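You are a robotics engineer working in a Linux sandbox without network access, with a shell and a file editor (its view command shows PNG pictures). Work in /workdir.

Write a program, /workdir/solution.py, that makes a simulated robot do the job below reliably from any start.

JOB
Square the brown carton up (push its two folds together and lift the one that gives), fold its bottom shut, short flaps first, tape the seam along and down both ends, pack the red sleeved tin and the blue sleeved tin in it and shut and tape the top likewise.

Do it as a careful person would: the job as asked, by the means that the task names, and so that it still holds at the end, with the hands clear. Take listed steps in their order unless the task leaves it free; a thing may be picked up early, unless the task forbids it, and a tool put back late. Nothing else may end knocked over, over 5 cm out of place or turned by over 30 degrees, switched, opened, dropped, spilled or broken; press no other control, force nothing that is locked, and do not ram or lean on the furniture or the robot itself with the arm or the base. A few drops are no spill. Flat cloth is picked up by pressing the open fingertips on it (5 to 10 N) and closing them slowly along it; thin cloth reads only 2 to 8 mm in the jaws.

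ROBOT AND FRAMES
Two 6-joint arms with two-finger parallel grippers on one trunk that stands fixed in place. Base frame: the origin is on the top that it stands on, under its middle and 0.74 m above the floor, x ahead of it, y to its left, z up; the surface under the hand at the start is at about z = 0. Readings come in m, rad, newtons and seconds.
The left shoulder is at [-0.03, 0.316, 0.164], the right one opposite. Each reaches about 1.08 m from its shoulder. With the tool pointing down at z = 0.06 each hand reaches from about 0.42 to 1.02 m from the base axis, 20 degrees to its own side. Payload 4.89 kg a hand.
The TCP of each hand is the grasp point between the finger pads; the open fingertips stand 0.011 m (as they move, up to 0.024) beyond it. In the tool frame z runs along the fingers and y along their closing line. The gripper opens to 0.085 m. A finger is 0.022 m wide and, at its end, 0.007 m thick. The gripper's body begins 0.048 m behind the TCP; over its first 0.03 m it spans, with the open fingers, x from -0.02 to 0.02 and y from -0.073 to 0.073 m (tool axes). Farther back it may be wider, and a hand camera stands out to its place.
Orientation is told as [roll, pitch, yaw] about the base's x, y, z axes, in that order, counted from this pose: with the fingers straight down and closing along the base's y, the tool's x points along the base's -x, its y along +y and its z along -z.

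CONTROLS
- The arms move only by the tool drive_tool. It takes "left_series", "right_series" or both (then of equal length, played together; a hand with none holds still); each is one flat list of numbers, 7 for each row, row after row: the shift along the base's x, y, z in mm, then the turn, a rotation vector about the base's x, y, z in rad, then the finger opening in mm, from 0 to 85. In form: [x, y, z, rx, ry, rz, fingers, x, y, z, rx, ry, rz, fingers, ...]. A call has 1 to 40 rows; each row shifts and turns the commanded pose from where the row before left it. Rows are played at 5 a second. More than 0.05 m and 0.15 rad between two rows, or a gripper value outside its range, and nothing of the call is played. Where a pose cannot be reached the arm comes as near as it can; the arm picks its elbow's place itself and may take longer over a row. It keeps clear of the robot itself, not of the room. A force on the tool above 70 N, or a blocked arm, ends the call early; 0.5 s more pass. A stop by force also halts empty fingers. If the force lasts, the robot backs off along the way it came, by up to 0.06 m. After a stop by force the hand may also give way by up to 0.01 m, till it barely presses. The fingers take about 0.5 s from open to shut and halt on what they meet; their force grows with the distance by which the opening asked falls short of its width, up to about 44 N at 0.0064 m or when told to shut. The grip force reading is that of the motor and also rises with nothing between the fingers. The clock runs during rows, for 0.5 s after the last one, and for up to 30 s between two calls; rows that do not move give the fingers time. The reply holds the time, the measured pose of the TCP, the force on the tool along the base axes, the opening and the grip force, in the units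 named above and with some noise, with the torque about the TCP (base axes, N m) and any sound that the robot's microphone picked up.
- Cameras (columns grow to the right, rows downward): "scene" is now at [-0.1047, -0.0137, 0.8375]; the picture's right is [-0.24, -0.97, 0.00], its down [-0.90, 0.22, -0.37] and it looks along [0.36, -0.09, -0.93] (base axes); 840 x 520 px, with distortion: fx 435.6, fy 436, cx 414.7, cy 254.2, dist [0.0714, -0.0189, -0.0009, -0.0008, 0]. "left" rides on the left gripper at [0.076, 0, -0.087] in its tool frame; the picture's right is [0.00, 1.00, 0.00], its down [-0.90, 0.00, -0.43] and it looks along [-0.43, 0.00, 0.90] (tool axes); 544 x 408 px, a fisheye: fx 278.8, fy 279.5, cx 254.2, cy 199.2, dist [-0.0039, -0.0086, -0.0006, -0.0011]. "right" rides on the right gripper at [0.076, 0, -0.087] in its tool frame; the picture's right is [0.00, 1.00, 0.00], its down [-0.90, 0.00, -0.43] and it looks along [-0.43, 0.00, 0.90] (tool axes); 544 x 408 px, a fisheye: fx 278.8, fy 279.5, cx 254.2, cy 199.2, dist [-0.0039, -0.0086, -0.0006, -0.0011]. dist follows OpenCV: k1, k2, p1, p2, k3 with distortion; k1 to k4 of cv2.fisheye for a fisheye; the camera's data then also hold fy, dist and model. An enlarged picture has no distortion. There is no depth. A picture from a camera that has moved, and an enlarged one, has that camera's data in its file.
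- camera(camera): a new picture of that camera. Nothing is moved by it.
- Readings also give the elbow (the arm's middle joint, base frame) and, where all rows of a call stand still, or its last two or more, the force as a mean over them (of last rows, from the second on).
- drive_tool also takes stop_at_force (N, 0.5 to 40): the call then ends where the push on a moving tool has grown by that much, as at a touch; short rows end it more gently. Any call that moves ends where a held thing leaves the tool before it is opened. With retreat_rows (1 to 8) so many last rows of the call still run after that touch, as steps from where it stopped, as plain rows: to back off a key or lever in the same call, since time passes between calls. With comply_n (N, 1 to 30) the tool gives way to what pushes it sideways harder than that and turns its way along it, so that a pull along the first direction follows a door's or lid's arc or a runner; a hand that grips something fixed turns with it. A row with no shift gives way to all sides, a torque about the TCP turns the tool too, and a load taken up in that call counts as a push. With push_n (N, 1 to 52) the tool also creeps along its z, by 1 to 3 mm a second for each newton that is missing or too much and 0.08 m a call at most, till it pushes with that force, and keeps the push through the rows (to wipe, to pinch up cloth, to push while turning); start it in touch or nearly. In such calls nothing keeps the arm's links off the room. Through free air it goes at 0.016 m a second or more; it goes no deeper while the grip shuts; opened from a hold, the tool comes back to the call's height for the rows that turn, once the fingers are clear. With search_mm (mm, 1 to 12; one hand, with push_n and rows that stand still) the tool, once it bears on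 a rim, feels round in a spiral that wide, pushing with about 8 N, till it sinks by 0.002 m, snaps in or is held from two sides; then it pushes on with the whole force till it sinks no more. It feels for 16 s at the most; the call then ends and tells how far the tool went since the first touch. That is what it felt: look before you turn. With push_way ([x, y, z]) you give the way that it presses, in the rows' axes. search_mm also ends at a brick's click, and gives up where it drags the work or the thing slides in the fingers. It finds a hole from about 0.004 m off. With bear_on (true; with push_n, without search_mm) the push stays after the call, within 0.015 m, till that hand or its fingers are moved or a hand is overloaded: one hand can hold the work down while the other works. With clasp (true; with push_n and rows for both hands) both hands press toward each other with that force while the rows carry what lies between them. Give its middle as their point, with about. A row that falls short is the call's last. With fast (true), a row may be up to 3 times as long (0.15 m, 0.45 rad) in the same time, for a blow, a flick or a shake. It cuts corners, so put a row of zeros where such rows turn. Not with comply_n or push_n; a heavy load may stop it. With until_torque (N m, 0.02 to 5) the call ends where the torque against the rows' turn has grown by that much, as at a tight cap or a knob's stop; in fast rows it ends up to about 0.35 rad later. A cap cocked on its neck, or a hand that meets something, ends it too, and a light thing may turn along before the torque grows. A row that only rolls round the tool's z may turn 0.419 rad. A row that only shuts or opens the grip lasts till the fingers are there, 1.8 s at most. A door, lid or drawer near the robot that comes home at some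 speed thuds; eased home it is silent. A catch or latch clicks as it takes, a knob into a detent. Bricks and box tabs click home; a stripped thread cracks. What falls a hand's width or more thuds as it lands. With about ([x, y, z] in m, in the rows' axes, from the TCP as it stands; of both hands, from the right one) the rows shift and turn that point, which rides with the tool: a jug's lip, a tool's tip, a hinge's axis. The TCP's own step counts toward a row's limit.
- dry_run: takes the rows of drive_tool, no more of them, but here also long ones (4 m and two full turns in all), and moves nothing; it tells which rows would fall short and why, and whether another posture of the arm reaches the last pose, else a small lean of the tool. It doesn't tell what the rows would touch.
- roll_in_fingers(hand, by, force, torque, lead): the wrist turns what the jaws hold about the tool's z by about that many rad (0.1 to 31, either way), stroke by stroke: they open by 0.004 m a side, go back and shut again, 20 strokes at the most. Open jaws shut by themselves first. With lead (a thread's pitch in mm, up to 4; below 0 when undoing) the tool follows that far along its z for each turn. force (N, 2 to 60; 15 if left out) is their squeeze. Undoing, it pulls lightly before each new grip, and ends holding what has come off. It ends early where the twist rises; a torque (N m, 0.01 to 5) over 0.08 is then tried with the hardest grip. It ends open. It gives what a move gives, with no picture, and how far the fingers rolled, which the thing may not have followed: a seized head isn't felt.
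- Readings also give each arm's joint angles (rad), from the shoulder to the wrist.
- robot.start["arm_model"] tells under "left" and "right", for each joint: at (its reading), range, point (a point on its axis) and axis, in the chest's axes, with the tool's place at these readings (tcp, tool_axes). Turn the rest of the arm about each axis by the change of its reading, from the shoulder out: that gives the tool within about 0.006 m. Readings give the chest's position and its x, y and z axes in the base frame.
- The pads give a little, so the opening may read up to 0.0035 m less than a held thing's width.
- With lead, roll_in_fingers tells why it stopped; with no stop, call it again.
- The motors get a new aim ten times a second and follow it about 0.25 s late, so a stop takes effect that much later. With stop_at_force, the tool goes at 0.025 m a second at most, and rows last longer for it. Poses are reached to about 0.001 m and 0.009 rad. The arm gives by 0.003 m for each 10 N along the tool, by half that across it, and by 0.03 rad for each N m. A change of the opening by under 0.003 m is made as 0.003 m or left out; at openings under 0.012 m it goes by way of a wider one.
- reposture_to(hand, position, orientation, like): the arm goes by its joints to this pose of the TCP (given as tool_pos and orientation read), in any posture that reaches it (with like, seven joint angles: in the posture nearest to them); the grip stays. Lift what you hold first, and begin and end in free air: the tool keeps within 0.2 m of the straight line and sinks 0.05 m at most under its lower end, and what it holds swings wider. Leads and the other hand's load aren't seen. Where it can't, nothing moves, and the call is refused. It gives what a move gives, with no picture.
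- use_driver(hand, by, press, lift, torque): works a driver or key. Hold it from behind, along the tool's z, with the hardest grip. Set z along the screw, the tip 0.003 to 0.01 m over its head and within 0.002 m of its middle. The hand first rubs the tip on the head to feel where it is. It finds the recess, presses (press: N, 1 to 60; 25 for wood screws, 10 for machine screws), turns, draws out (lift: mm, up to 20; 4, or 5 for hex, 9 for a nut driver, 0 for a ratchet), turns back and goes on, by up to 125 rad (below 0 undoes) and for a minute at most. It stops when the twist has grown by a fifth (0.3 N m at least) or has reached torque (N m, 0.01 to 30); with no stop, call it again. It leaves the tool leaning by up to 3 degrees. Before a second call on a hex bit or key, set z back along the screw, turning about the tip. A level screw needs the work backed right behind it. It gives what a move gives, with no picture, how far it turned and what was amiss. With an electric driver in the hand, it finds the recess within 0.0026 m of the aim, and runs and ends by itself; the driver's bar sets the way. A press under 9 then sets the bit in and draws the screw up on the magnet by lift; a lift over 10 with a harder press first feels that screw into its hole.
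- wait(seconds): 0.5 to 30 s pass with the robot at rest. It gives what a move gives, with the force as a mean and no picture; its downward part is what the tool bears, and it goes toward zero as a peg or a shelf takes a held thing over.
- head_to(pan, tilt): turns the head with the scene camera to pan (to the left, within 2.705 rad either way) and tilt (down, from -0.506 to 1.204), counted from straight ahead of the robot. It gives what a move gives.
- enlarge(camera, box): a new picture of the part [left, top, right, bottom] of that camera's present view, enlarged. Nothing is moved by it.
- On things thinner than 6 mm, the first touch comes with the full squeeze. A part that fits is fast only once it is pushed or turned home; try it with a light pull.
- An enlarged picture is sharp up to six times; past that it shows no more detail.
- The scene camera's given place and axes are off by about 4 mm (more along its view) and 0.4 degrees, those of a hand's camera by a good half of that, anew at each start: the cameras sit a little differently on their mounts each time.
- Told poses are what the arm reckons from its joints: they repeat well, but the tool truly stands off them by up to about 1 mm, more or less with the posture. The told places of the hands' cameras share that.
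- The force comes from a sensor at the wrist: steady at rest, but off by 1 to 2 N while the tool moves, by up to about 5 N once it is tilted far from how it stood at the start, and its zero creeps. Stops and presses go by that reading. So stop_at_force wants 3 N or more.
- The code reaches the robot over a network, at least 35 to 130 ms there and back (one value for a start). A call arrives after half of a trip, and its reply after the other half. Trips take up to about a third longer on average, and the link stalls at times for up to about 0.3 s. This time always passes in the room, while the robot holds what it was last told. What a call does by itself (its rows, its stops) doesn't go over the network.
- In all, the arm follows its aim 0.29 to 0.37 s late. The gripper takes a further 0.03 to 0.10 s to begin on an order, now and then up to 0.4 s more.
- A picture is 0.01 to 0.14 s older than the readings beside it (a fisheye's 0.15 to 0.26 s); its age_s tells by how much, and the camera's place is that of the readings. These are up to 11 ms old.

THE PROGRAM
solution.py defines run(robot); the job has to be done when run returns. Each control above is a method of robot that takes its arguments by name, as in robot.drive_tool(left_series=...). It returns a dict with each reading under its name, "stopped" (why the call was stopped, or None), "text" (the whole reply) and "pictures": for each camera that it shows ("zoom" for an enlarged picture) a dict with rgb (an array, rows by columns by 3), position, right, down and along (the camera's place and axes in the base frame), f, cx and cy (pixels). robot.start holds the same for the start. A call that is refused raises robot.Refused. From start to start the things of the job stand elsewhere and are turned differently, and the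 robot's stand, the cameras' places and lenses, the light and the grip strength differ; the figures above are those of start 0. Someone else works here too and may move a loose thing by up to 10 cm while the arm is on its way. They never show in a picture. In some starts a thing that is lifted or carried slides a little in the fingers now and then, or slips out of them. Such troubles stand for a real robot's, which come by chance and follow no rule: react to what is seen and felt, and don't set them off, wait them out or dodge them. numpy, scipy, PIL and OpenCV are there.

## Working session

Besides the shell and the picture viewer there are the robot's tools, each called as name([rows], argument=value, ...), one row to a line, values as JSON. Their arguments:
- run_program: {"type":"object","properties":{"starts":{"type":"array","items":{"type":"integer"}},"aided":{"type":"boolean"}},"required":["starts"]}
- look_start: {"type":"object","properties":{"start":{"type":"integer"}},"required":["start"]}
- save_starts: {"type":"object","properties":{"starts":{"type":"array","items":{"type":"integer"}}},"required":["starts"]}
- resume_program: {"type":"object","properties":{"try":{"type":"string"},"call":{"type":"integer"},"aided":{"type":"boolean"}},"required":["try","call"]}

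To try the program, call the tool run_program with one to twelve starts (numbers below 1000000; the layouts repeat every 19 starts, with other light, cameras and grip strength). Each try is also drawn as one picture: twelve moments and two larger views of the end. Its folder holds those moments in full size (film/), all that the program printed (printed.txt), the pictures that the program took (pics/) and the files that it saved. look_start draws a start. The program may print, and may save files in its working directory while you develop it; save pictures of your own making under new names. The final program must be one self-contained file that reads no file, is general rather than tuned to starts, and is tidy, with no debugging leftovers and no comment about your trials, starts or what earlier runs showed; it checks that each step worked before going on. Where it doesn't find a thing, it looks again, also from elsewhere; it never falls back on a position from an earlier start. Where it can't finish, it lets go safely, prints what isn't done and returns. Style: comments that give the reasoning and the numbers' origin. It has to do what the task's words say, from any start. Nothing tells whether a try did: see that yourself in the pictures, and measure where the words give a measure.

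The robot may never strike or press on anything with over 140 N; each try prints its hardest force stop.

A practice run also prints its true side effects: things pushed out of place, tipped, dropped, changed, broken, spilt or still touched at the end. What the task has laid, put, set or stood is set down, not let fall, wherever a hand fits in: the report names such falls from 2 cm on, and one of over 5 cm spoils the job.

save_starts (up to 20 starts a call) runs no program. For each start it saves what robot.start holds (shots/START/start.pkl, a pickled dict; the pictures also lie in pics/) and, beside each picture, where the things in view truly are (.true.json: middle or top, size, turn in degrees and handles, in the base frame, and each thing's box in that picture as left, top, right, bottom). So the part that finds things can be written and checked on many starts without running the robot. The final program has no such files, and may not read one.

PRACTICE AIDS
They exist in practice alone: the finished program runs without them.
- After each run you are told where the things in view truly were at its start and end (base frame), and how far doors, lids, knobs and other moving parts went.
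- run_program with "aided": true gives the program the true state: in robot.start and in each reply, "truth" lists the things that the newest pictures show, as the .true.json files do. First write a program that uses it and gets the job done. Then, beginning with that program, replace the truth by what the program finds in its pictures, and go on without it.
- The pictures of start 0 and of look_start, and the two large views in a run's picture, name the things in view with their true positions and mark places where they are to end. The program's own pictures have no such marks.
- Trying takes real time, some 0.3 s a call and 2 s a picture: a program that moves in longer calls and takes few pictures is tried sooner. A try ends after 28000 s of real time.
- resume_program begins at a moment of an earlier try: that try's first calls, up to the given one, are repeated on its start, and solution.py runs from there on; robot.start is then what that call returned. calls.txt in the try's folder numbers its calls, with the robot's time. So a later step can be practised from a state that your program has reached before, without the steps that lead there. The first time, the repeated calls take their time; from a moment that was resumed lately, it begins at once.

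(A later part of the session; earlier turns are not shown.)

View /workdir/runs/077_start2/pics/000_scene.png

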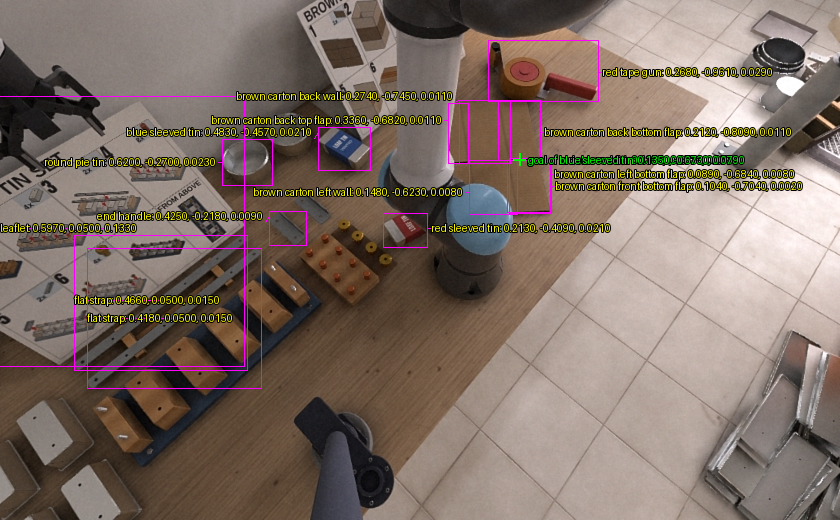

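```bash
cd /workdir; cat dev/kmock.py; cat dev/lay.py; cat src/c_things.py
```

```text
# kinematic mock of the whole job on true layouts: kmock.py K [K..]
import sys,time,pickle,io,contextlib,traceback
sys.path.insert(0,'/workdir/dev')
import lay, xlib
src=''.join(open('/workdir/src/'+f).read() for f in('a_geo.py','b_arm.py','c_things.py','e_job.py'))
S=type(sys)('S'); exec(compile(src,'SRC','exec'),S.__dict__); import numpy as np
open('/tmp/SRC.py','w').write(src)
def true_map(k):
    dy,dx,th,B=lay.layout(k)
    P=np.stack(list(np.meshgrid(*[S.MAP_LOW[i]+S.MAP_STEP*np.arange(S.MAP_SHAPE[i]) for i in(0,1)],indexing='ij'))+[np.zeros(S.MAP_SHAPE)+0.003],-1)
    d=np.min([xlib.sdf(P,*b) for n,b in B.items()]+[P[...,1]-(dy-0.8),P[...,0]+0.12-dx],0)
    return np.maximum(d,0),{n:[B[n]] for n in('leaf','leaf2','wall')},th
class Rob:
    class Refused(Exception): pass
    def __init__(s,k):
        s.d=pickle.load(open(f'/workdir/shots/{k}/start.pkl','rb')); s.t=0; s.n=0; s.low=[]
        s.q={h:xlib.qof(s.d,h) for h in('left','right')}; s.M={h:xlib.fk(h,s.q[h]) for h in s.q}; s.w={h:0.085 for h in s.q}; s.start=s.reply(); s.held={}
    def reply(s):
        r=dict(s.d,text='',stopped=None,heard='rip snap')
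        for h in s.q: r[h+'_tool_pos']=list(s.M[h][:3,3]); r[h+'_orientation']=xlib.rpy(s.M[h]); r[h+'_joint angles']=xlib.q7(s.q[h]); r[h+'_grip_width']=s.w[h]
        return r
    def drive_tool(s,left_series=None,right_series=None,**kw):
        ser={h:np.reshape(v,(-1,7)) for h,v in(('left',left_series),('right',right_series)) if v is not None}; s.n+=1; s.t+=0.6; worst=(9,)
        for i in range(len(list(ser.values())[0])):
            s.t+=max(0.2,max(np.linalg.norm(v[i,:3]) for v in ser.values())/25*('stop_at_force' in kw))
            for h,v in ser.items():
                assert np.linalg.norm(v[i,:3])<=50 and np.linalg.norm(v[i,3:6])<=0.15 and 0<=v[i,6]<=85,v[i]
                s.M[h]=xlib.T(s.M[h][:3,3]+v[i,:3]/1000,xlib.Rot.from_rotvec(v[i,3:6]).as_matrix()@s.M[h][:3,:3]); s.w[h]=max(v[i,6]/1000,s.held.get(h,0))
                if v[i,6]>0: s.held.pop(h,0)
                q=xlib.ik(h,s.M[h]); c=xlib.clear(h,q,s.q['left' if h=='right' else 'right'],s.w[h])
                if np.abs(q-s.q[h]).max()>0.7: c=(-0.4,'jump%d'%np.abs(q-s.q[h]).argmax())
                s.q[h]=q; worst=min(worst,c+(h,))
        if worst[0]<0: s.low.append((s.step,[f.name for f in traceback.extract_stack() if f.filename=='SRC'][-3:-1],worst))
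        return s.reply()
    def wait(s,seconds): s.t+=seconds; return s.reply()
def go(k,seed=None):
    """seed: also move one thing by 10 cm at a random approach"""
    rob=Rob(k); places,bench,clutter=pickle.load(open('/workdir/dev/surv/%d.pkl'%k,'rb')); tall={'bench':bench}
    rng=np.random.default_rng(seed); when=[-1 if seed is None or seed>=1000 else rng.integers(0,24) if seed>=100 else seed]; notes=[]
    def disturb(name):
        when[0]-=1
        if when[0]!=-1: return
        c=job.cell
        for _ in range(500):
            a=rng.random()*6.283; step=np.array([[0.095*np.cos(a),0.095*np.sin(a),rng.uniform(-20,20)]])
            f0=job.box.frame if name=='box' else job.places[name]; mid=S.pose(S.X*S.FLAT_MIDDLE*(name=='carton')); f=S.shifted(f0@mid,step)[0]@np.linalg.inv(mid)
            pts=job.box.points() if name=='box' else S.CARTON_POINTS if name=='carton' else S.BALLS[name]
            if job.plan.floor_room([f],pts,[name]).min()>0.012:
                notes.append('MOVED %s in "%s" to %s'%(name,rob.step,np.round(f[:2,3],2).tolist()))
                if name=='box': job.set_box(job.box.but(frame=f))
                else: job.set_place(name,f)
                return f
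    class Eyes:
        def __init__(s,cell): s.cell=cell
        def survey(s):
            c=s.cell; c.blocks.update(tall); c.clutter=clutter
            c.drive({a:[S.raised(a.aim,0.42-a.aim[2,3])] for a in c.arms}); c.fold_back(*c.arms)
            return places
        def loose_thing(s,name,places,arm):
            job.set_place(name,places[name]); f=disturb(name)
            if f is None: rob.held[arm.side]=0.022 if name=='gun' else 0.057
            return places[name] if f is None else f
        def grip_on_gun(s,a,g): return g
    rooms={}
    if not hasattr(S.Cell,'begin0'): S.Cell.begin0=S.Cell.begin; S.Cell.grip0=S.Cell.grip; S.Cell.drive0=S.Cell.drive
    def begin(c,*m,**k): rooms[rob.step]=min(rooms.get(rob.step,1),*[x.room for x in m]); S.Cell.begin0(c,*m,**k)
    def grip(c,arm,op):
        fr=traceback.extract_stack()[-2].name
        if op==0 and fr=='pick': rob.held[arm.side]=0.022 if arm.opening<0.06 else 0.057
        if op==0 and fr=='pinch': rob.held[arm.side]=0.0036
        S.Cell.grip0(c,arm,op)
    def drive(c,paths,*a,**k):
        S.Cell.drive0(c,paths,*a,**k); fr=[f for f in traceback.extract_stack() if f.filename=='SRC']
        f=next((f for f in fr if f.name in('clasp','square')),None)
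        if f:   # forces as if in touch
            n=drive.count[f.lineno]=drive.count.get(f.lineno,0); line=src.split('\n')[f.lineno-1]
            if 'pair, 2, 3' in line or 'squeeze, -' in line: c.right.force=c.right.force+8*S.unit((c.right.tool-c.left.tool)[:3,3])
    drive.count={}
    S.Cell.begin=begin; S.Cell.grip=grip; S.Cell.drive=drive; S.Eyes=Eyes; S.Cell.press=lambda *a: None
    def check(j):
        if traceback.extract_stack()[-2].name!='let_go' and disturb('box' if j.box else 'carton') is not None: raise S.Trouble('moved')
    def look(j):
        j.packed|=set(j.missing())
        if seed is not None:   # things end a little off
            if j.box and j.shapes and np.abs(j.box.frame-j.shapes[0].frame).max()>1e-6 or j.box and 'carton' in j.places:
                j.box=j.box.but(frame=S.shifted(j.box.frame,rng.normal(0,[0.004,0.004,1.8])[None])[0])
            elif not j.box and np.abs(j.places['carton']-j.squaring_site).max()<1e-9: j.set_place('carton',S.shifted(j.places['carton'],rng.normal(0,[0.005,0.004,2.5])[None])[0])
        if j.box:
            j.forget('carton'); b=j.box
            if j.shapes and j.shapes[0].folded[2]>max(40,b.folded[2]+5): b=j.shapes[0]
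            j.set_box(b)
            if b.folded[2]>80:
                try: j.cell.begin(j.plan.peeking(b))
                except S.Trouble: notes.append('nopeek')
                j.set_box(S.Box(b.frame,b.shut+(b.upper_end,)))
        j.cell.fold_back(*j.cell.arms)
    S.Job.check_in_place=check; S.Job.notice_move=lambda j: None; S.Job.look_around=look
    if not hasattr(S.Planner,'sliding0'): S.Planner.sliding0=S.Planner.sliding
    def sliding(p,*a):
        r=S.Planner.sliding0(p,*a)
        if not r or len(r)>8: notes.append('gunway%d'%len(r or []))
        return r
    S.Planner.sliding=sliding; S.print=lambda m: notes.append(m[30:-1]) if 'moved' not in m and 'not where' not in m else None
    if not hasattr(S.Job,'lift0'): S.Job.lift0=S.Job.lift
    drops=[seed is not None and seed>=1000 and 1+seed%2]
    def lift(j,arm,name,grip):
        p0=j.places[name]; S.Job.lift0(j,arm,name,grip)
        if traceback.extract_stack()[-2].name!='tape': return
        drops[0]-=1
        if drops[0]: return
        for _ in range(2000):
            f=S.shifted(p0,np.array([[rng.uniform(-0.1,0.28),rng.uniform(-0.15,0.3),rng.uniform(-120,120)]]))[0]
            if j.plan.floor_room([f],S.BALLS['gun']).min()>-0.002: break
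        notes.append('DROP %s'%np.round(S.table_place(f),2).tolist()); j.open(arm,0.016); j.set_place('gun',f); raise S.Trouble('moved')
    S.Job.lift=lift
    job=S.Job(rob); job.flaps_clear={1:False,-1:False}; t0=time.time(); out=''; acts=[]; a0=job.attempt
    job.attempt=lambda a: (acts.append(getattr(a,'__name__','pack')),a0(a))
    try:
        for what,step in [('survey',job.survey),('plan',job.choose_sites)]+[(s[0],S.partial(job.accomplish,s[1:])) for s in job.steps()]:
            rob.step=what
            cache='/tmp/plan%d.pkl'%k; keys='taping_site turning_site sense squaring_site rolling_site reserved'.split()
            if what=='plan' and seed is not None: job.__dict__.update(pickle.load(open(cache,'rb'))); job.rolling_site=S.Box(job.rolling_site); continue
            step()
            if what=='plan':
                pickle.dump({**{x:getattr(job,x) for x in keys},'rolling_site':job.rolling_site.frame},open(cache,'wb')); P=lambda f: np.round(S.table_place(f),2).tolist()
                out+=' W%s S%s T%s%+d %.0fs'%(P(job.taping_site),P(job.squaring_site)+P(job.rolling_site.frame)[1:2],P(job.turning_site),job.sense,time.time()-t0)
        res='OK'
    except Exception as e:
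        res='FAIL %s: %r %s'%(what,e,[(f.name,f.lineno) for f in traceback.extract_tb(e.__traceback__) if f.filename=='SRC'][-3:])
    go.job=job
    print(k,'' if seed is None else seed,res,'sim %.0f cpu %.0f'%(rob.t,time.time()-t0),'n%d'%len(acts),{a:acts.count(a) for a in acts if acts.count(a)>2} or '',out.replace(', ',','),list(dict.fromkeys(notes)) or '',{k[-12:]:round(v*1000) for k,v in rooms.items() if v<0.006} or '',rob.low[:1] or '',flush=True)
if __name__=='__main__':
    for k in sys.argv[1:]: go(*map(int,k.split(':')))
# true layouts for offline checks
import json,glob,sys
sys.path.insert(0,'/workdir/dev'); from xlib import *
DY={0:.05,1:.3,2:-.4,3:.15,4:0,5:0,6:-.05,7:0,8:0,9:.2,10:.3,11:0,12:.1,13:.05,14:.05,15:.1,16:.15,17:.1,18:.1}
def box(x0,x1,y0,y1,h): return T([(x0+x1)/2,(y0+y1)/2,0]),np.array([(x1-x0)/2,(y1-y0)/2,h])
def leaf(x,y,yaw):
    R=rot(Z,rad(yaw+90)); f=np.array([x,y,0])-R@[0.0965,0,0]; R2=R@rot(Y,rad(27))
    return T(f+R2@[0.02,0,0.1485],R2),np.array([0.02,0.21,0.1485])
def layout(k):
    dy=DY[k]; dx=-0.05 if k in(0,6,13,14) else 0; th={}
    for f in glob.glob(f'/workdir/shots/{k}/pics/*.true.json'):
        for t in json.load(open(f))['things']:
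            if 'centre' in t and 'yaw' in t and not(t['name']=='leaflet' and t['centre'][1]>dy): th[t['name']]=(*t['centre'][:2],t['yaw'])
    extra={1:{'red tape gun':(0.229,-0.25,-18)},2:{'brown carton':(0.16,-0.64,-44),'leaflet':(0.59,-0.70,-90)},6:{'brown carton':(0.1,-0.24,-7)},
      8:{'red tape gun':(0.25,-0.62,10)},9:{'red tape gun':(0.33,-0.43,15)},10:{'red tape gun':(0.27,-0.33,0)},12:{'red tape gun':(0.25,-0.5,0)},15:{'red tape gun':(0.25,-0.52,0)},16:{'red tape gun':(0.25,-0.47,0)}}
    for n,v in extra.get(k,{}).items(): th.setdefault(n,v)
    B={'leaf':leaf(*th['leaflet']),'leaf2':leaf(0.6+dx,dy+0.45,-90),'wall':(T([0.82+dx,0,0.5]),np.array([0.1,2,1])),'nuts':box(0.17+dx,0.35+dx,dy+0.075,dy+0.23,0.047),
       'handles':box(0.37+dx,0.475+dx,dy+0.092,dy+0.2,0.02),'blocks':box(0.22+dx,0.49+dx,dy+0.25,dy+0.9,0.06),'pies':box(0.565+dx,0.67+dx,dy-0.045,dy+0.18,0.045),'pie':box(0.57+dx,0.67+dx,dy-0.75,dy-0.65,0.045)}
    return dy,dx,th,B
# ----------------------------------------------------------------------------------------- things

# The carton: 0.2 x 0.15 x 0.1 m inside, of 4 mm card, its flaps hinged at the card's inner face.
CARD, FLAP = 0.004, 0.075
INNER = np.array([0.1, 0.075, 0.05])   # half sizes
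OUTER = INNER + CARD
# Lying flat, its frame is at the middle of the wide wall that lies on the table, x towards the fold
# that gives and y towards its top. The other fold stays on the table.
FIXED_FOLD, GIVING_FOLD, FLAT_HALF_WIDTH = -0.1, 0.25, INNER[2] + FLAP
FLAT_MIDDLE = (FIXED_FOLD + GIVING_FOLD) / 2
UPPER_WALL = np.array([INNER[0] - 0.005, FLAT_HALF_WIDTH + 0.01, 2 * CARD])   # half sizes, short of the hands; a mere touch bends its flaps

# A tin's frame is on the table under its middle, x along it.
TIN = np.array([0.0585, 0.0285, 0.021])   # half sizes
TINS = "red tin", "blue tin"

# The tape gun lies on its side. Its frame is on the table under the middle of its outline, x to the
# nose, y to the roll's side.
ROLLER, ROLLER_RADIUS = np.array([0.141, -0.05, 0.029]), 0.0125
HANDLE_LINE, HANDLE_WIDTH = -0.018, 0.022
GUN_BALLS = np.array(
    [[0.141, -0.05, z, 0.0135] for z in (0.012, 0.029, 0.046)] + [[0.115, -0.035, z, 0.02] for z in (0.018, 0.04)]
    + [[0.085, -0.025, 0.029, 0.034], [-0.015, -0.025, 0.025, 0.033]]
    + [[0.033 + 0.028 * cos(a), 0.0095 + 0.028 * sin(a), 0.029, 0.033] for a in range(0, 360, 60)]
    + [[x, HANDLE_LINE, 0.029, 0.018] for x in np.arange(-0.14, -0.03, 0.025)])
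TIN_BALLS = np.array([[x, y, TIN[2], 0.024] for x in (-0.04, 0, 0.04) for y in (-0.01, 0.01)])
BALLS = {"gun": GUN_BALLS, **{name: TIN_BALLS for name in TINS}}
WIDTHS = {"gun": (0.015, 0.029), **{name: (0.035, 0.064) for name in TINS}}   # in the jaws; a fallen tin may lie on its side

# Blocks of the loose things: middle and half sizes.
BLOCKS = {"gun": [([0.033, 0.0095, 0.029], [0.05, 0.05, 0.029]), ([0.11, -0.035, 0.029], [0.045, 0.028, 0.029]),
                  ([-0.085, HANDLE_LINE, 0.027], [0.068, 0.012, 0.02])],
          "carton": [([FLAT_MIDDLE, 0, 0.006], [0.175, FLAT_HALF_WIDTH, 0.006])],
          **{name: [(TIN[2] * Z, TIN)] for name in TINS}}


def blocks_of(name, place):
    return [(place @ pose(middle), np.array(half)) for middle, half in BLOCKS[name]]


def load_of(name, grip):
    """A held thing as balls in the tool frame; `grip` is the tool's pose in the thing's frame."""
    return laid_out(inverse(grip), BALLS[name])[0]


def footprint(x_from, x_to, half_width, step=0.025):
    """A rectangle on the table as a grid of points (balls without size)."""
    return np.array([[x, y, 0.005, 0] for x in sweep(x_from, x_to, step) for y in sweep(-half_width, half_width, step)])


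CARTON_POINTS = footprint(FIXED_FOLD, GIVING_FOLD, FLAT_HALF_WIDTH)


FLAP_SIDES = X, -X, Y, -Y   # the short flaps, then the long ones


class Box:
    """The opened carton. Its frame is at the middle of its walls, x along the seams, z to its top."""

    def __init__(self, frame, shut=(), folded=(0, 0, 0, 0), angle=90):
        self.shut = shut       # the ends that are taped: -1 the bottom, 1 the top
        self.folded = folded   # how far each upper flap is folded in
        self.angle = angle     # between its walls
        self.low, self.high = (end * (OUTER + Z * (0 if end in shut else FLAP - CARD)) for end in (-1, 1))
        self.frame = raised(frame, -self.lowest(frame))
        self.upper_end = round(frame[2, 2])   # 0 while it lies on a wall
        self.flat_ends = shut + (self.upper_end,) * (min(folded[2:]) > 80)   # only tape keeps long flaps that far down

    def but(self, **changes):
        return Box(**{"frame": self.frame, "shut": self.shut, "folded": self.folded, "angle": self.angle, **changes})

    def lowest(self, frame):
        return apply(frame, list(product(*zip(self.low, self.high))))[:, 2].min()

    def points(self):
        """A grid through the box with its flaps, as balls without size in its own frame."""
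        return np.array([[*point, 0] for point in product(*[sweep(low, high, 0.04) for low, high in zip(self.low, self.high)])])

    def ground(self):
        """The frame on the table under it with x along the seam, pointing away from the robot or to its left."""
        x, y, yaw = table_place(self.frame)
        return on_table(x, y, 45 + wrapped(yaw - 45, 180))

    def top(self):
        """Height of the upper long flaps' outside once they are shut."""
        return self.frame[2, 3] + OUTER[2]

    def long_flap(self, side):
        """For the upper long flap on one side of the ground frame: its crease's pose, y outward, and its angle."""
        crease = self.ground() @ on_table(0, 0, 90 - 90 * side) @ pose([0, INNER[1], self.top() - CARD])
        return crease, self.folded[2 if crease[:3, 1] @ self.frame[:3, 1] > 0 else 3]

    def solid(self):
        return [(self.frame @ pose((self.low + self.high) / 2), (self.high - self.low) / 2)]

    def walls(self):
        """Blocks for the box standing open at the top, with all its upper flaps up."""
        height = (self.top() - CARD + FLAP) / 2
        return [(self.ground() @ pose(side * axis * (OUTER - CARD / 2) + Z * height),
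                 OUTER * (X + Y - axis) + axis * CARD / 2 + Z * height) for axis in (X, Y) for side in (1, -1)]

    def body(self, *extras):
        """Blocks for the standing box up to its shut upper flaps, and more given in its ground frame."""
        parts = [(Z * self.top() / 2, OUTER * (X + Y) + Z * self.top() / 2), *extras]
        return [(self.ground() @ pose(middle), np.array(half)) for middle, half in parts]

    def roofed(self):
        """Blocks for the standing box with its upper long flaps sprung back half way."""
        slope = pose(0 * Z, turn(X, 52)) @ pose([0, CARD / 2, FLAP / 2])
        return self.body() + [(self.long_flap(side)[0] @ slope, np.array([INNER[0], CARD, FLAP / 2])) for side in (1, -1)]

    def blocks(self):
        return self.roofed() if min(self.folded[2:]) > 40 else self.solid()

    def plates(self):
        """The walls, flaps and taped ends, each as a corner and the two sides from there; and the edges that show."""
        half = INNER + CARD / 2
        slant = 2 * half[1] * (X * cos(self.angle) - Y * sin(self.angle))   # the wall at +y stays where it is
        behind, ahead = half * (Y - X), half * (Y + X)
        feet = (ahead + slant, ahead), (behind, behind + slant), (ahead, behind), (behind + slant, ahead + slant)
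        plates = [(a - half * Z, b - a, 2 * half * Z) for a, b in feet]
        edges = [(a - half * Z, a + half * Z) for a, _ in feet]
        for end in (1, -1):
            if end in self.flat_ends:
                plates.append((behind + end * half * Z, ahead - behind, slant))
                edges += [(a + end * half * Z, b + end * half * Z) for a, b in feet]
                continue
            for (a, b), side, angle in zip(feet, FLAP_SIDES, self.folded if end == self.upper_end else (0, 0, 0, 0)):
                hinge = end * Z * (INNER[2] - CARD * abs(side[0]))   # the short flaps' creases lie lower
                a, b, flap = a + hinge, b + hinge, FLAP * (end * Z * cos(angle) - side * sin(angle))
                plates.append((a, b - a, flap))
                edges += [(a + flap, b + flap), (a, a + flap), (b, b + flap)] + [(a, b)] * int(angle > 25)
        return np.array(plates), edges
```

```bash
cd /workdir; cat src/a_geo.py | sed -n 1,230p
```

```text
"""Erect a flat carton, tape its bottom, pack two tins in it, and tape its top.

Lengths are in metres, design angles in degrees, joint angles in radians. A pose is a 4 x 4 matrix
in the base frame. The file goes from geometry over the arms and the cameras to the job's steps.
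"""
import re
from collections import Counter
from contextlib import contextmanager, suppress
from copy import copy
from functools import partial
from itertools import chain, product

import cv2
import numpy as np
from scipy.ndimage import distance_transform_edt
from scipy.optimize import least_squares
from scipy.spatial.distance import cdist
from scipy.spatial.transform import Rotation

X, Y, Z = np.eye(3)


class Trouble(Exception):
    """A step did not do what it should have done."""


# --------------------------------------------------------------------------------------- geometry

def sin(angle):
    return np.sin(np.radians(angle))


def cos(angle):
    return np.cos(np.radians(angle))


def dot(a, b):
    return np.einsum("...i,...i", a, b)


def norm(v):
    return np.sqrt(dot(v, v))


def unit(v):
    return v / np.asarray(norm(v))[..., None]


def turn(axis, angle):
    return Rotation.from_rotvec(axis * np.radians(angle)).as_matrix()


def axes(z, x):
    """The rotation whose z axis is z and whose x axis is as near to x as it can be."""
    z = unit(z)
    x = unit(x - z * (x @ z))
    return np.column_stack([x, np.cross(z, x), z])


def pose(point, rotation=np.eye(3)):
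    result = np.eye(4)
    result[:3, :3], result[:3, 3] = rotation, point
    return result


def on_table(x, y, yaw):
    return pose([x, y, 0], turn(Z, yaw))


def heading(direction):
    return np.degrees(np.arctan2(direction[1], direction[0]))


def table_place(frame):
    """x, y and yaw of a pose."""
    return np.array([frame[0, 3], frame[1, 3], heading(frame[:3, 0])])


def placed(local, point, rotation):
    """The pose with this rotation that has its own point `local` at `point`."""
    return pose(point - rotation @ local, rotation)


def raised(frame, height):
    return pose(Z * height) @ frame


def shifted(frame, steps):
    """A pose moved over the table by each step: x, y, and a turn about its own middle."""
    frames = np.repeat(frame[None], len(steps), 0)
    frames[:, :3, :3] = Rotation.from_rotvec(np.radians(steps[:, 2:]) * Z).as_matrix() @ frame[:3, :3]
    frames[:, :2, 3] += steps[:, :2]
    return frames


def drawn_back(tool, distance):
    return tool @ pose(-Z * distance)


def inverse(frame):
    return np.linalg.inv(frame)


def apply(frames, points):
    """Points (n x 3, or one) given in one pose or in a stack of poses, in the base frame."""
    points = np.asarray(points, float)
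    origin = frames[..., None, :3, 3] if points.ndim > 1 else frames[..., :3, 3]
    return points @ np.swapaxes(frames[..., :3, :3], -1, -2) + origin


def laid_out(frames, balls):
    """Balls (n x 4: centre, radius) given in each of these poses, in the base frame."""
    centres = apply(np.reshape(frames, (-1, 4, 4)), balls[:, :3])
    return np.concatenate([centres, balls[:, 3:] + 0 * centres[..., :1]], -1)


def twist(a, b):
    return Rotation.from_matrix(b[:3, :3] @ a[:3, :3].T).as_rotvec()


def apart(a, b):
    """Distance and angle (rad) between two poses."""
    return norm(b[:3, 3] - a[:3, 3]), norm(twist(a, b))


def is_near(a, b, distance, angle):
    return (apart(a, b) < np.array([distance, np.radians(angle)])).all()


def blend(a, b, share):
    return pose(a[:3, 3] + (b[:3, 3] - a[:3, 3]) * share,
                Rotation.from_rotvec(twist(a, b) * share).as_matrix() @ a[:3, :3])


def wrapped(angle, period=360):
    return (angle + period / 2) % period - period / 2


def sweep(first, last, step):
    """Both ends and even steps of at most `step` between them."""
    return np.linspace(first, last, int(np.ceil(abs(last - first) / step)) + 1)


def segment_distance(a, b, c, d):
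    """Least distance between the segments a-b and c-d."""
    u, v, w = b - a, d - c, a - c
    uu, uv, vv, uw, vw = dot(u, u) + 1e-12, dot(u, v), dot(v, v) + 1e-12, dot(u, w), dot(v, w)
    s = np.clip((uv * vw - vv * uw) / (uu * vv - uv * uv + 1e-14), 0, 1)
    t = np.clip((uv * s + vw) / vv, 0, 1)
    s = np.clip((uv * t - uw) / uu, 0, 1)
    return norm(w + s[..., None] * u - t[..., None] * v)


def block_distance(points, frame, half):
    """Distance of points from a block given by its middle's pose (or a stack of poses) and half sizes; below 0 inside."""
    x, y, z = (np.abs(points @ axis[..., None] - dot(frame[..., None, None, :3, 3], axis[..., None, None, :]))[..., 0] - size
               for axis, size in zip(np.moveaxis(frame[..., :3, :3], -1, 0), half))
    return np.sqrt(sum(np.maximum(beyond, 0) ** 2 for beyond in (x, y, z))) + np.minimum(np.maximum(np.maximum(x, y), z), 0)


def carried(blocks, steps):
    """Blocks that go along with a move, by a step for each of its poses."""
    return [(np.array(steps) @ frame, half) for frame, half in blocks]


def ball_distance(balls, others, far=0.05):
    """For each set of balls (n x k x 4: centre, radius), its least distance from the other balls, up to `far`."""
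    flat, others = balls.reshape(-1, 4), others.reshape(-1, 4)
    towards = unit((others.mean(0) - flat.mean(0))[:3])   # what lies far apart along this need not be compared
    fronts, backs = flat @ [*towards, 1], others @ [*towards, -1]
    near, others = np.flatnonzero(fronts > backs.min() - far), others[backs < fronts.max() + far]
    gaps = np.full(len(flat), far)
    for part in np.array_split(near, len(near) // 200 + 1):
        gaps[part] = (cdist(flat[part, :3], others[:, :3]) - others[:, 3]).min(1, initial=1) - flat[part, 3]
    return np.minimum(gaps, far).reshape(len(balls), -1).min(1)


def find_path(clearance, start, goal, spread, margin):
    """Corners of a path between two points of a configuration space, by two random trees.

    clearance maps points to the room that each part has there; `spread` is the scale of each
    coordinate. The path keeps `margin`, though less the longer the search takes, and less for a
    part near an end of the path where that part has less.
    """
    ends = clearance(np.array([start, goal]))

    def length(step):
        return norm(step / spread)

    def free_share(a, b, least=margin):
        points = np.linspace(a, b, int(length(b - a) / 0.05) + 2)
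        ramp = np.minimum(*(room + 2 * least * length(points - end)[:, None] for room, end in zip(ends, (start, goal))))
        return np.cumprod((clearance(points) > np.minimum(least, ramp - 0.002)).all(1)).mean()

    def nearest(tree, point):
        return tree[length(np.array([branch[-1] for branch in tree]) - point).argmin()]

    def pruned(path):
        if len(path) < 3:
            return path
        far = next(k for k in range(len(path) - 1, 0, -1) if k == 1 or free_share(path[0], path[k]) == 1)
        return path[:1] + pruned(path[far:])

    def tightened(path):
        """The path with its corners cut wherever that leaves twice the margin."""
        for _ in range(60):
            (first, last), shares = np.divmod(np.sort(chance.uniform(0, len(path) - 1, 2)), 1)
            a, b = (path[int(k)] + (path[int(k) + 1] - path[int(k)]) * share for k, share in zip((first, last), shares))
            if first < last and free_share(a, b, 2 * margin) == 1:
                path = path[:int(first) + 1] + [a, b] + path[int(last) + 1:]
        return pruned(path)

    if free_share(start, goal) == 1:
        return [start, goal]
    chance = np.random.default_rng(0)
    trees = [[start]], [[goal]]
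    for count, least in enumerate(np.geomspace(margin, margin / 8, 5000)):
        grown, other = trees[count % 2], trees[1 - count % 2]
        point = start + (goal - start) * chance.random() + chance.normal(0, spread * chance.random())
        branch = nearest(grown, point)
        step = (point - branch[-1]) * min(1, 0.7 / length(point - branch[-1]))
        step *= 0.7 * free_share(branch[-1], branch[-1] + step, least)   # stopping well short of what is in the way
        if length(step) > 0.05:
            grown.append(branch + [branch[-1] + step])
            rest = nearest(other, grown[-1][-1])
            if free_share(grown[-1][-1], rest[-1], least) == 1:
                return tightened(pruned((grown[-1] + rest[::-1])[::-1 if count % 2 else 1]))
    raise Trouble("no free way")
```

```bash
cd /workdir; cat src/d_see.py | sed -n 250,543p
```

```text
def fit_shape(picture, box):
    """The lying box with its walls, or the standing one with its upper flaps, at the angles that they show."""
    if not box.upper_end and not box.shut:
        return best_shape(picture, lambda angle: box.but(angle=angle), box.angle, box.angle + sweep(-8, 8, 1))
    for k in (2, 3, 0, 1) if box.upper_end and box.upper_end not in box.flat_ends else ():
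        if k > 1 or max(box.folded[2:]) < 30:   # folded long flaps hide the short ones
            box = best_shape(picture, lambda angle: box.but(folded=box.folded[:k] + (angle,) + box.folded[k + 1:]), box.folded[k], range(-15, 79, 3))
    return box


def shows_tape(picture, box, *stretches):
    """Whether tape lies all along these stretches of the standing box: the seam (0) and the end walls (-1, 1)."""
    for end in stretches:
        if end:
            line = [[end * OUTER[0], 0, box.top() - depth] for depth in sweep(0.008, 0.04, 0.004)]
        else:
            line = [[along, 0, box.top()] for along in sweep(-0.09, 0.09, 0.01)]
        colours, seen = picture.sample(apply(box.ground(), np.array(line) + np.array([[0 * Y], [0.045 * Y], [-0.045 * Y]])), 0.002)
        bare = (colours[1:].mean(0) - colours[0]) @ BLUE < 0.2   # the card beside it is bluer by about 0.5
        if (bare & (seen.min(0) > 0.95)).mean() > 0.25:
            return False
    return True


# The leaflets are A3 sheets on stands that lean back. Their frame is at the middle of the lower edge.
LEAFLET_HALF_WIDTH, LEAFLET_LENGTH, LEAFLET_SLOPE = 0.21, 0.297, X * sin(27) + Z * cos(27)


def leaflet_outline():
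    foot = Y * LEAFLET_HALF_WIDTH
    return Outline(
        (step_of(LIGHT + BLUE, 0.8), straight(-foot, foot, -X, 8)),
        (step_of(LIGHT + BLUE, 0.8), joined(*[straight(s * foot, s * foot + 0.12 * LEAFLET_SLOPE, s * Y, 3) for s in (1, -1)])))


def leaflet_block(place):
    """The sheet with 2 cm behind it."""
    return place @ pose(0 * Z, axes(LEAFLET_SLOPE, X)) @ pose([0.01, 0, LEAFLET_LENGTH / 2]), np.array([0.01, LEAFLET_HALF_WIDTH, LEAFLET_LENGTH / 2])


OUTLINES = {"gun": gun_outline(), "red tin": TinOutline(RED), "blue tin": TinOutline(BLUE / 1.5), "carton": carton_outline()}
MAP_POINTS = np.insert(MAP_LOW + MAP_STEP * np.moveaxis(np.indices(MAP_SHAPE), 0, -1), 2, 0, -1)


def table_colour(colours, seen):
    """The wood's colour: the median of all that is brownish within the arms' reach."""
    return np.median(colours[(seen > 0.95) & (colours @ BLUE < -0.2) & (norm(MAP_POINTS - [0.3, -0.1, 0]) < 0.6)], 0)


def find(picture, name, near=None):
    """The best pose for a loose thing anywhere in a picture, or within 20 cm of a pose, and its score."""
    outline = OUTLINES[name]
    height = {"gun": HUB[2], "carton": SLIT[2]}.get(name, 2 * TIN[2])
    points = MAP_POINTS + height * Z
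    colours, seen = picture.sample(points, 0.001)
    if name == "carton":   # a slit is much darker than the plain brown card on both sides of it
        closed = cv2.morphologyEx(colours, cv2.MORPH_CLOSE, np.ones((3, 3)))
        plain = cv2.morphologyEx(closed, cv2.MORPH_GRADIENT, np.ones((7, 7))).max(-1) < 0.3
        clue = (closed - colours) @ LIGHT * plain * (norm((closed - table_colour(colours, seen)) @ CONTRAST.T) < 0.6)
        pivots, yaws, width, least = (SLIT, SLIT * [1, -1, 1]), range(0, 360, 2), 0.005, 0.1
    else:
        clue = cv2.blur((colours - table_colour(colours, seen)) @ (BLUE / 1.5 if name == "blue tin" else RED) * seen, (7, 7))
        pivots, yaws = ([HUB], range(0, 360, 5)) if name == "gun" else ([height * Z], range(0, 180, 10))
        width, least = 0.006, 0.35
    possible = (seen > 0.95) & (points[..., 0] < 0.62) & (near is None or norm(MAP_POINTS - near[:3, 3]) < 0.2)
    clue = np.where(possible, clue, 0).ravel()
    order = np.argsort(-clue)[:400]
    return outline.search(picture, points.reshape(-1, 3)[order[clue[order] > least]], pivots, yaws, width)


def without_gun(picture, name, places):
    """The gun's red hub can pass for the red tin, so it is masked for that."""
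    if name != "red tin" or "gun" not in places:
        return picture
    picture = copy(picture)
    picture.hide([[*apply(places["gun"], HUB), 0.04]])
    return picture


def find_again(picture, name, places):
    """The place and score of a loose thing that is probably where it was, but may have been moved."""
    picture, old = without_gun(picture, name, places), places[name]
    near = OUTLINES[name].refine(picture, old, 0.004, (0.012, 5))
    far = near if near[1] > PLAIN else find(picture, name, old)
    if picture.model == "fisheye":
        is_credible = far[1] > FAINT
    else:   # from afar and half hidden, a tin also fits when turned on the spot
        is_credible = far[1] > FOUND + 0.03 and (name not in TINS or apart(far[0], old)[0] > 0.03)
    place, score = far if is_credible and far[1] > near[1] + 0.03 else near
    return place @ on_table(0, 0, 180 * (name in TINS and place[:3, 0] @ old[:3, 0] < 0)), score


def find_leaflets(picture):
    outline, found = leaflet_outline(), []
    points = MAP_POINTS[(MAP_POINTS[..., 0] > 0.3) & (MAP_POINTS[..., 0] < 0.62)].reshape(-1, MAP_SHAPE[1], 3)[:, ::3].reshape(-1, 3)
    for _ in range(2):
        place, score = outline.search(picture, points, [0 * Z], range(-16, 17, 4), 0.006)
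        found += [place] * int(score > FOUND)
        points = points[np.abs(points[:, 1] - place[1, 3]) > 2 * LEAFLET_HALF_WIDTH]
    return found


def covered(picture, points, blocks):
    """Which of the points lie behind one of the blocks in a picture, or within 14 mm of that."""
    mask = np.zeros(picture.image.shape[:2], np.uint8)
    for frame, half in blocks:
        hull = cv2.convexHull(picture.project(apply(frame, np.array(list(product((1, -1), repeat=3))) * (half + [0.014, 0.014, 0]))))
        cv2.fillConvexPoly(mask, np.rint(hull).astype(np.int32), 1)
    return cv2.remap(mask, picture.project(points), None, cv2.INTER_NEAREST) > 0


def strange_cells(picture, places, leaflets):
    """The map cells that show anything but bare table and the loose things at these places, and those seen at all."""
    colours, seen = picture.sample(MAP_POINTS, 0.002)
    wood, loose = table_colour(colours, seen), [block for name, place in places.items() for block in blocks_of(name, place)]
    # Shadows change the wood's lightness softly and its hue hardly; things differ in hue or have sharp edges.
    sharp = cv2.morphologyEx((colours @ LIGHT).astype(np.float32), cv2.MORPH_GRADIENT, np.ones((3, 3)))
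    strange = (np.abs((colours - wood) @ BLUE) > 0.25) | ((colours - wood) @ RED > 0.25) | (sharp > 0.4)
    # The gun's handle, which is off the table, casts a sharp and reddish one, though.
    shaded = np.min([block_distance(MAP_POINTS, *block) for block in blocks_of("gun", places["gun"])], 0) < 0.06
    # A bare tin mirrors the table in its sides, so at the back of the bench, where the camera sees much of the
    # sides, anything grey and over 5 cm wide is taken for the top of one.
    tops = MAP_POINTS + 2 * TIN[2] * Z
    top_colours, top_seen = picture.sample(tops, 0.004)
    grey = ((top_colours - wood) @ BLUE > 0.2) & (top_seen > 0.95) & ~covered(picture, tops, loose + list(map(leaflet_block, leaflets)))
    metal = cv2.morphologyEx(grey.astype(np.uint8), cv2.MORPH_OPEN, cv2.getStructuringElement(cv2.MORPH_ELLIPSE, (11, 11))) > 0
    strange &= (seen > 0.95) & ~covered(picture, MAP_POINTS, loose)
    return (strange | metal & (MAP_POINTS[..., 0] > 0.42)) & ~shaded, seen > 0.95


def clutter_map(pictures, places, leaflets):
    """Each map cell's distance from anything but bare table and the loose things."""
    strange, seen = np.any([strange_cells(picture, places, leaflets) for picture in pictures], 0)
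    strange = cv2.morphologyEx(strange.astype(np.uint8), cv2.MORPH_OPEN, np.ones((2, 2)))
    _, labels, stats, _ = cv2.connectedComponentsWithStats(strange)
    strange = (stats[:, cv2.CC_STAT_AREA] > 12)[labels] & (labels > 0)   # smaller specks are knots in the wood
    strange = cv2.morphologyEx(strange.astype(np.uint8), cv2.MORPH_CLOSE, np.ones((7, 7))) > 0   # wooden parts look like table
    nearest = distance_transform_edt(~seen, return_distances=False, return_indices=True)
    return distance_transform_edt(~strange[tuple(nearest)]) * MAP_STEP   # what is hidden is taken to be like its surroundings


POST_BALLS = np.array([[*a + (b - a) * share, radius] for a, b, radius in zip(POST_FROM, POST_TO, POST_RADII)
                       for share in sweep(0, 0.6, 0.03)])   # its top is out of the scene camera's view
# The caps' outlines from the head, with the arms folded back, measured at a height of 0.22 m.
CAPS, CAP_RADII = np.array([[0.0574, 0.4147, 0.22], [0.0574, -0.4167, 0.22]]), np.array([0.059, 0.0535, 0])
# A loose thing's outline scores about 0.55 on it, and below 0.42 elsewhere. FAINT will do where it is expected.
FAINT, FOUND, SURE, PLAIN = UNSEEN + 0.04, 0.42, 0.46, 0.52
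BOX_FOUND, BOX_PLAIN = 0.5, 0.62    # the box's scores about 0.7, and mostly under 0.6 where only some edges are met
HEAD_PANS, HEAD_TILT = (-0.15, -0.7, 0.4), 1.2   # the first looks at the table between the arms


class Eyes:
    """Takes pictures and finds the things in them."""

    def __init__(self, cell):
        self.cell, self.robot = cell, cell.robot
        self.mount = np.eye(4)   # the scene camera's true pose in its told one
        self.pan = self.overview = None
        self.doubted = {}        # the place at which a thing was missed at the last check

    def clear_view(self, pan=HEAD_PANS[0]):
        self.cell.fold_back(*self.cell.arms)
        if pan != self.pan:
            self.robot.head_to(pan=pan, tilt=HEAD_TILT)
            self.pan = pan

    def scene_picture(self, data):
        return Picture(data, np.vstack([POST_BALLS, *[arm.balls() + [0, 0, 0, 0.012] for arm in self.cell.arms]]), self.mount)

    def glance(self):
        """A picture past the arms, wherever they are."""
        return self.scene_picture(self.robot.camera(camera="scene")["pictures"]["scene"])

    def look(self, pan=HEAD_PANS[0]):
        self.clear_view(pan)
        return self.glance()

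    def calibrate(self):
        """Correct the scene camera by the blue caps on the arms' bases; untold, it is off by 1 cm on the table."""
        self.clear_view()
        picture = self.overview = Picture(self.robot.camera(camera="scene")["pictures"]["scene"], NO_LOAD)
        points, outward = circle(0 * Z, 1, 16)
        outline = Outline((any_step, (points * CAP_RADII, outward)))
        caps = [outline.refine(picture, pose(cap), 0.004, (0.024, 0)) for cap in CAPS]
        if min(score for _, score in caps) > FOUND:
            true, shown = ((np.array(points) - picture.position) @ picture.rotation for points in (CAPS, [cap[:3, 3] for cap, _ in caps]))
            # The least turn and shift, weighed by their told spreads, that bring both caps within half a millimetre.
            error = least_squares(lambda error: [*np.cross(unit(Rotation.from_rotvec(error[:3]).apply(shown)), true - error[3:]).ravel() / 0.0005,
                                                 *error / [0.007, 0.007, 0.007, 0.004, 0.004, 0.008]], np.zeros(6)).x
            self.mount = pose(error[3:], Rotation.from_rotvec(error[:3]).as_matrix())

    def close_up(self, middle, radius):
        """An enlarged part of the scene camera's view."""
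        self.clear_view()
        whole = self.overview
        centre, half = whole.project(middle), radius * whole.focal[0] / norm(middle - whole.position)
        size = whole.image.shape[1::-1]
        box = np.clip([centre - half, centre + half], 0, size).ravel()
        return self.scene_picture(self.robot.enlarge(camera="scene", box=[int(edge) for edge in box])["pictures"]["zoom"])

    def hand_picture(self, arm):
        self.cell.wait(0.5)   # its pictures are up to 0.26 s old
        fingers = [[*apply(arm.tool, [0, side * (arm.width / 2 + out), along]), radius] for side in (1, -1)
                   for out, along, radius in ((0.004, 0.01, 0.014), (0.008, -0.008, 0.016), (0.016, -0.03, 0.022), (-0.02, -0.068, 0.025))]
        hiding = np.vstack([fingers, POST_BALLS, self.cell.other(arm).balls()])
        return Picture(self.robot.camera(camera=arm.side)["pictures"][arm.side], hiding)

    def views(self):
        """Pictures of the table from ever other places."""
        for pan in HEAD_PANS:
            yield self.look(pan)
        left, right = self.cell.arms
        for arm, x, y in ((left, 0.54, -0.03), (right, 0.4, -0.45), (right, 0.3, -0.7), (left, 0.2, 0.08), (left, 0.4, 0.25)):
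            with suppress(Trouble):
                self.cell.travel(arm, pose([x, y, 0.36], TOOL_DOWN))
                yield self.hand_picture(arm)

    def find_things(self, names, known):
        """The places of loose things, and the pictures that it took. `known` are the places of others."""
        places, scores, pictures = {}, dict.fromkeys(sorted(names, key=lambda name: name != "gun"), FOUND), []
        for picture in self.views():
            pictures.append(picture)
            for name in scores:
                place, score = find(without_gun(picture, name, {**known, **places}), name) if scores[name] < SURE else (None, 0)
                if score > scores[name]:
                    places[name], scores[name] = place, score
            if min(scores.values()) > SURE:
                break
        if len(places) < len(names):
            raise Trouble("could not find the " + " and the ".join(sorted(set(names) - set(places))))
        return places, pictures

    def survey(self):
        """Find the loose things, and note all else on the bench as things to keep clear of."""
        cell = self.cell
        # Until the bench has been seen, the hands keep above the leaflets' height and go no farther ahead.
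        cell.drive({arm: [raised(arm.aim, max(0, 0.42 - arm.aim[2, 3]))] for arm in cell.arms})
        cell.blocks["bench"] = [(pose([0.75, 0, 0]), np.array([0.5, 2, 0.3])),
                                (pose(X * (max(arm.tool[0, 3] for arm in cell.arms) + 0.25)), np.array([0.1, 2, 2]))]
        self.calibrate()
        places, pictures = self.find_things(list(OUTLINES), {})
        pictures = [picture for picture in pictures if picture.model != "fisheye"]
        leaflets = [place for picture in pictures for place in find_leaflets(picture)]
        cell.clutter = clutter_map(pictures, places, leaflets)
        if leaflets:   # their stands are 17 cm deep, so the wall is no nearer than that behind them
            wall = pose(X * (max(place[0, 3] for place in leaflets) + 0.27)), np.array([0.1, 2, 2])
            cell.blocks["bench"] = [wall, *map(leaflet_block, leaflets)]
        return places

    def check(self, name, place, is_gone):
        """Stop if a look past or from a hand misses a thing; but not twice running at a place that a clear view has confirmed."""
        before = self.doubted.pop(name, None)
        if (before is None or apart(before, place)[0] > 0.012) and is_gone():
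            self.doubted[name] = place
            raise Trouble(f"the {name} is not where it was")

    def loose_thing(self, name, places, arm):
        """Where a thing is that a hand is lined up on; someone may have moved it meanwhile."""
        place, score = find_again(self.hand_picture(arm), name, places)
        self.check(name, places[name], lambda: score < FAINT)
        return places[name] if score < FAINT or is_near(place, places[name], 0.007, 3.5) else place   # that is this camera's own error

    def grip_on_gun(self, arm, grip):
        """The tool's pose in the frame of the gun that it holds, which may have pivoted and slid between the pads."""
        picture, pads = self.hand_picture(arm), pose(arm.tool[:3, 3], axes(arm.tool[:3, 1], arm.tool[:3, 0]))
        near, far = (OUTLINES["gun"].refine(picture, arm.tool @ inverse(grip), 0.003, reach, pads) for reach in ((0.003, 4), (0.024, 16)))
        gun, score = far if far[1] > near[1] + 0.04 else near
        if score < FOUND:
            raise Trouble("the gun does not show in the fingers")
        return inverse(gun) @ arm.tool

    def flat_carton(self, place):
        """Where exactly the flat carton is, which was seen at this place."""
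        return OUTLINES["carton"].refine(self.close_up(apply(place, FLAT_MIDDLE * X), 0.26), place, 0.004, (0.008, 2))[0]

    def box(self, picture, shapes):
        """Where the box is and what shape it has, from this picture or else from others; and a close-up of it."""
        for picture in chain([picture], self.views()):
            box, score = find_box(picture, shapes, self.cell.clutter)
            if score > BOX_FOUND:
                picture = self.close_up(box.frame[:3, 3], 0.22)
                # Card against card shows little, so it takes the close-up to tell which flaps are folded.
                box = best_fit(picture, [box.but(folded=folded) for folded in {shape.folded for shape in shapes}])[0]
                return fit_box(picture, fit_shape(picture, box))[0], picture
        raise Trouble("could not find the box")

    def tins_in(self, box, arm):
        """The tins whose sleeves show on the floor of the box, to a hand above it."""
        points = footprint(-INNER[0] + 0.01, INNER[0] - 0.01, INNER[1] - 0.01, 0.004)[:, :3] + Z * 2 * TIN[2]
        colours, seen = self.hand_picture(arm).sample(apply(box.ground(), points), 0.002)
        colours = colours[seen > 0.95] - np.median(colours[seen > 0.95], 0)
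        # A sleeve's top is a sixth of that area; a third of one will do.
        return {name for name, colour in zip(TINS, (RED, BLUE / 1.5)) if (colours @ colour > 0.5).sum() > len(points) / 18}
```

```bash
cd /workdir; cp -r src /tmp/src_077; cat > /tmp/l2a.py <<'EOF'
# which moves have room where, on layout 2's true map
import sys,time,pickle
sys.path.insert(0,'/workdir/dev')
import kmock
from kmock import S,np
rob=kmock.Rob(2); cell=S.Cell(rob); plan=S.Planner(cell)
cell.clutter,tall,th=kmock.true_map(2); cell.blocks['bench']=[b for v in tall.values() for b in v]
print(th)
g0=S.Box.ground
def room(f):
    try:
        r=f(); r=r if isinstance(r,(list,tuple)) else [r]
        return round(1000*S.least_room(*r))
    except S.Trouble: return None
for x in (0.26,0.30,0.34,0.38,0.42):
  for y in (-0.40,-0.44,-0.48,-0.54):
    for yaw in range(-45,135,15):
        site=S.on_table(x,y,yaw)
        if plan.floor_room([site],S.footprint(-0.104,0.104,S.OUTER[1]))[0]<0.003: continue
        out=[]
        for flip in (0,180):
            S.Box.ground=lambda s: g0(s)@S.on_table(0,0,flip)
            a,b=S.upside_down(site),S.Box(site,(-1,))
            def taper(box):
                with plan.supposing(box=box.body()): return cell.choose(cell.left,[S.Move(S.taping_outline(box,S.TAPING_GRIP))],S.HANDLE_WIDTH,S.load_of('gun',S.TAPING_GRIP),'box')
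            out.append([room(lambda: f(box)) for f in (taper,plan.taping,plan.short_folding,plan.long_folding) for box in (a,b)]+[room(lambda: plan.packing(b,c)) for c in (1,-1)])
        print(x,y,yaw,*[' '.join('%3s'%('-' if v is None else v) for v in o)+' |' for o in out],flush=True)
EOF
(OMP_NUM_THREADS=1 nohup python /tmp/l2a.py > /tmp/l2a.txt 2>&1 &); python dev/build.py dev
```

```text
(no output)
```

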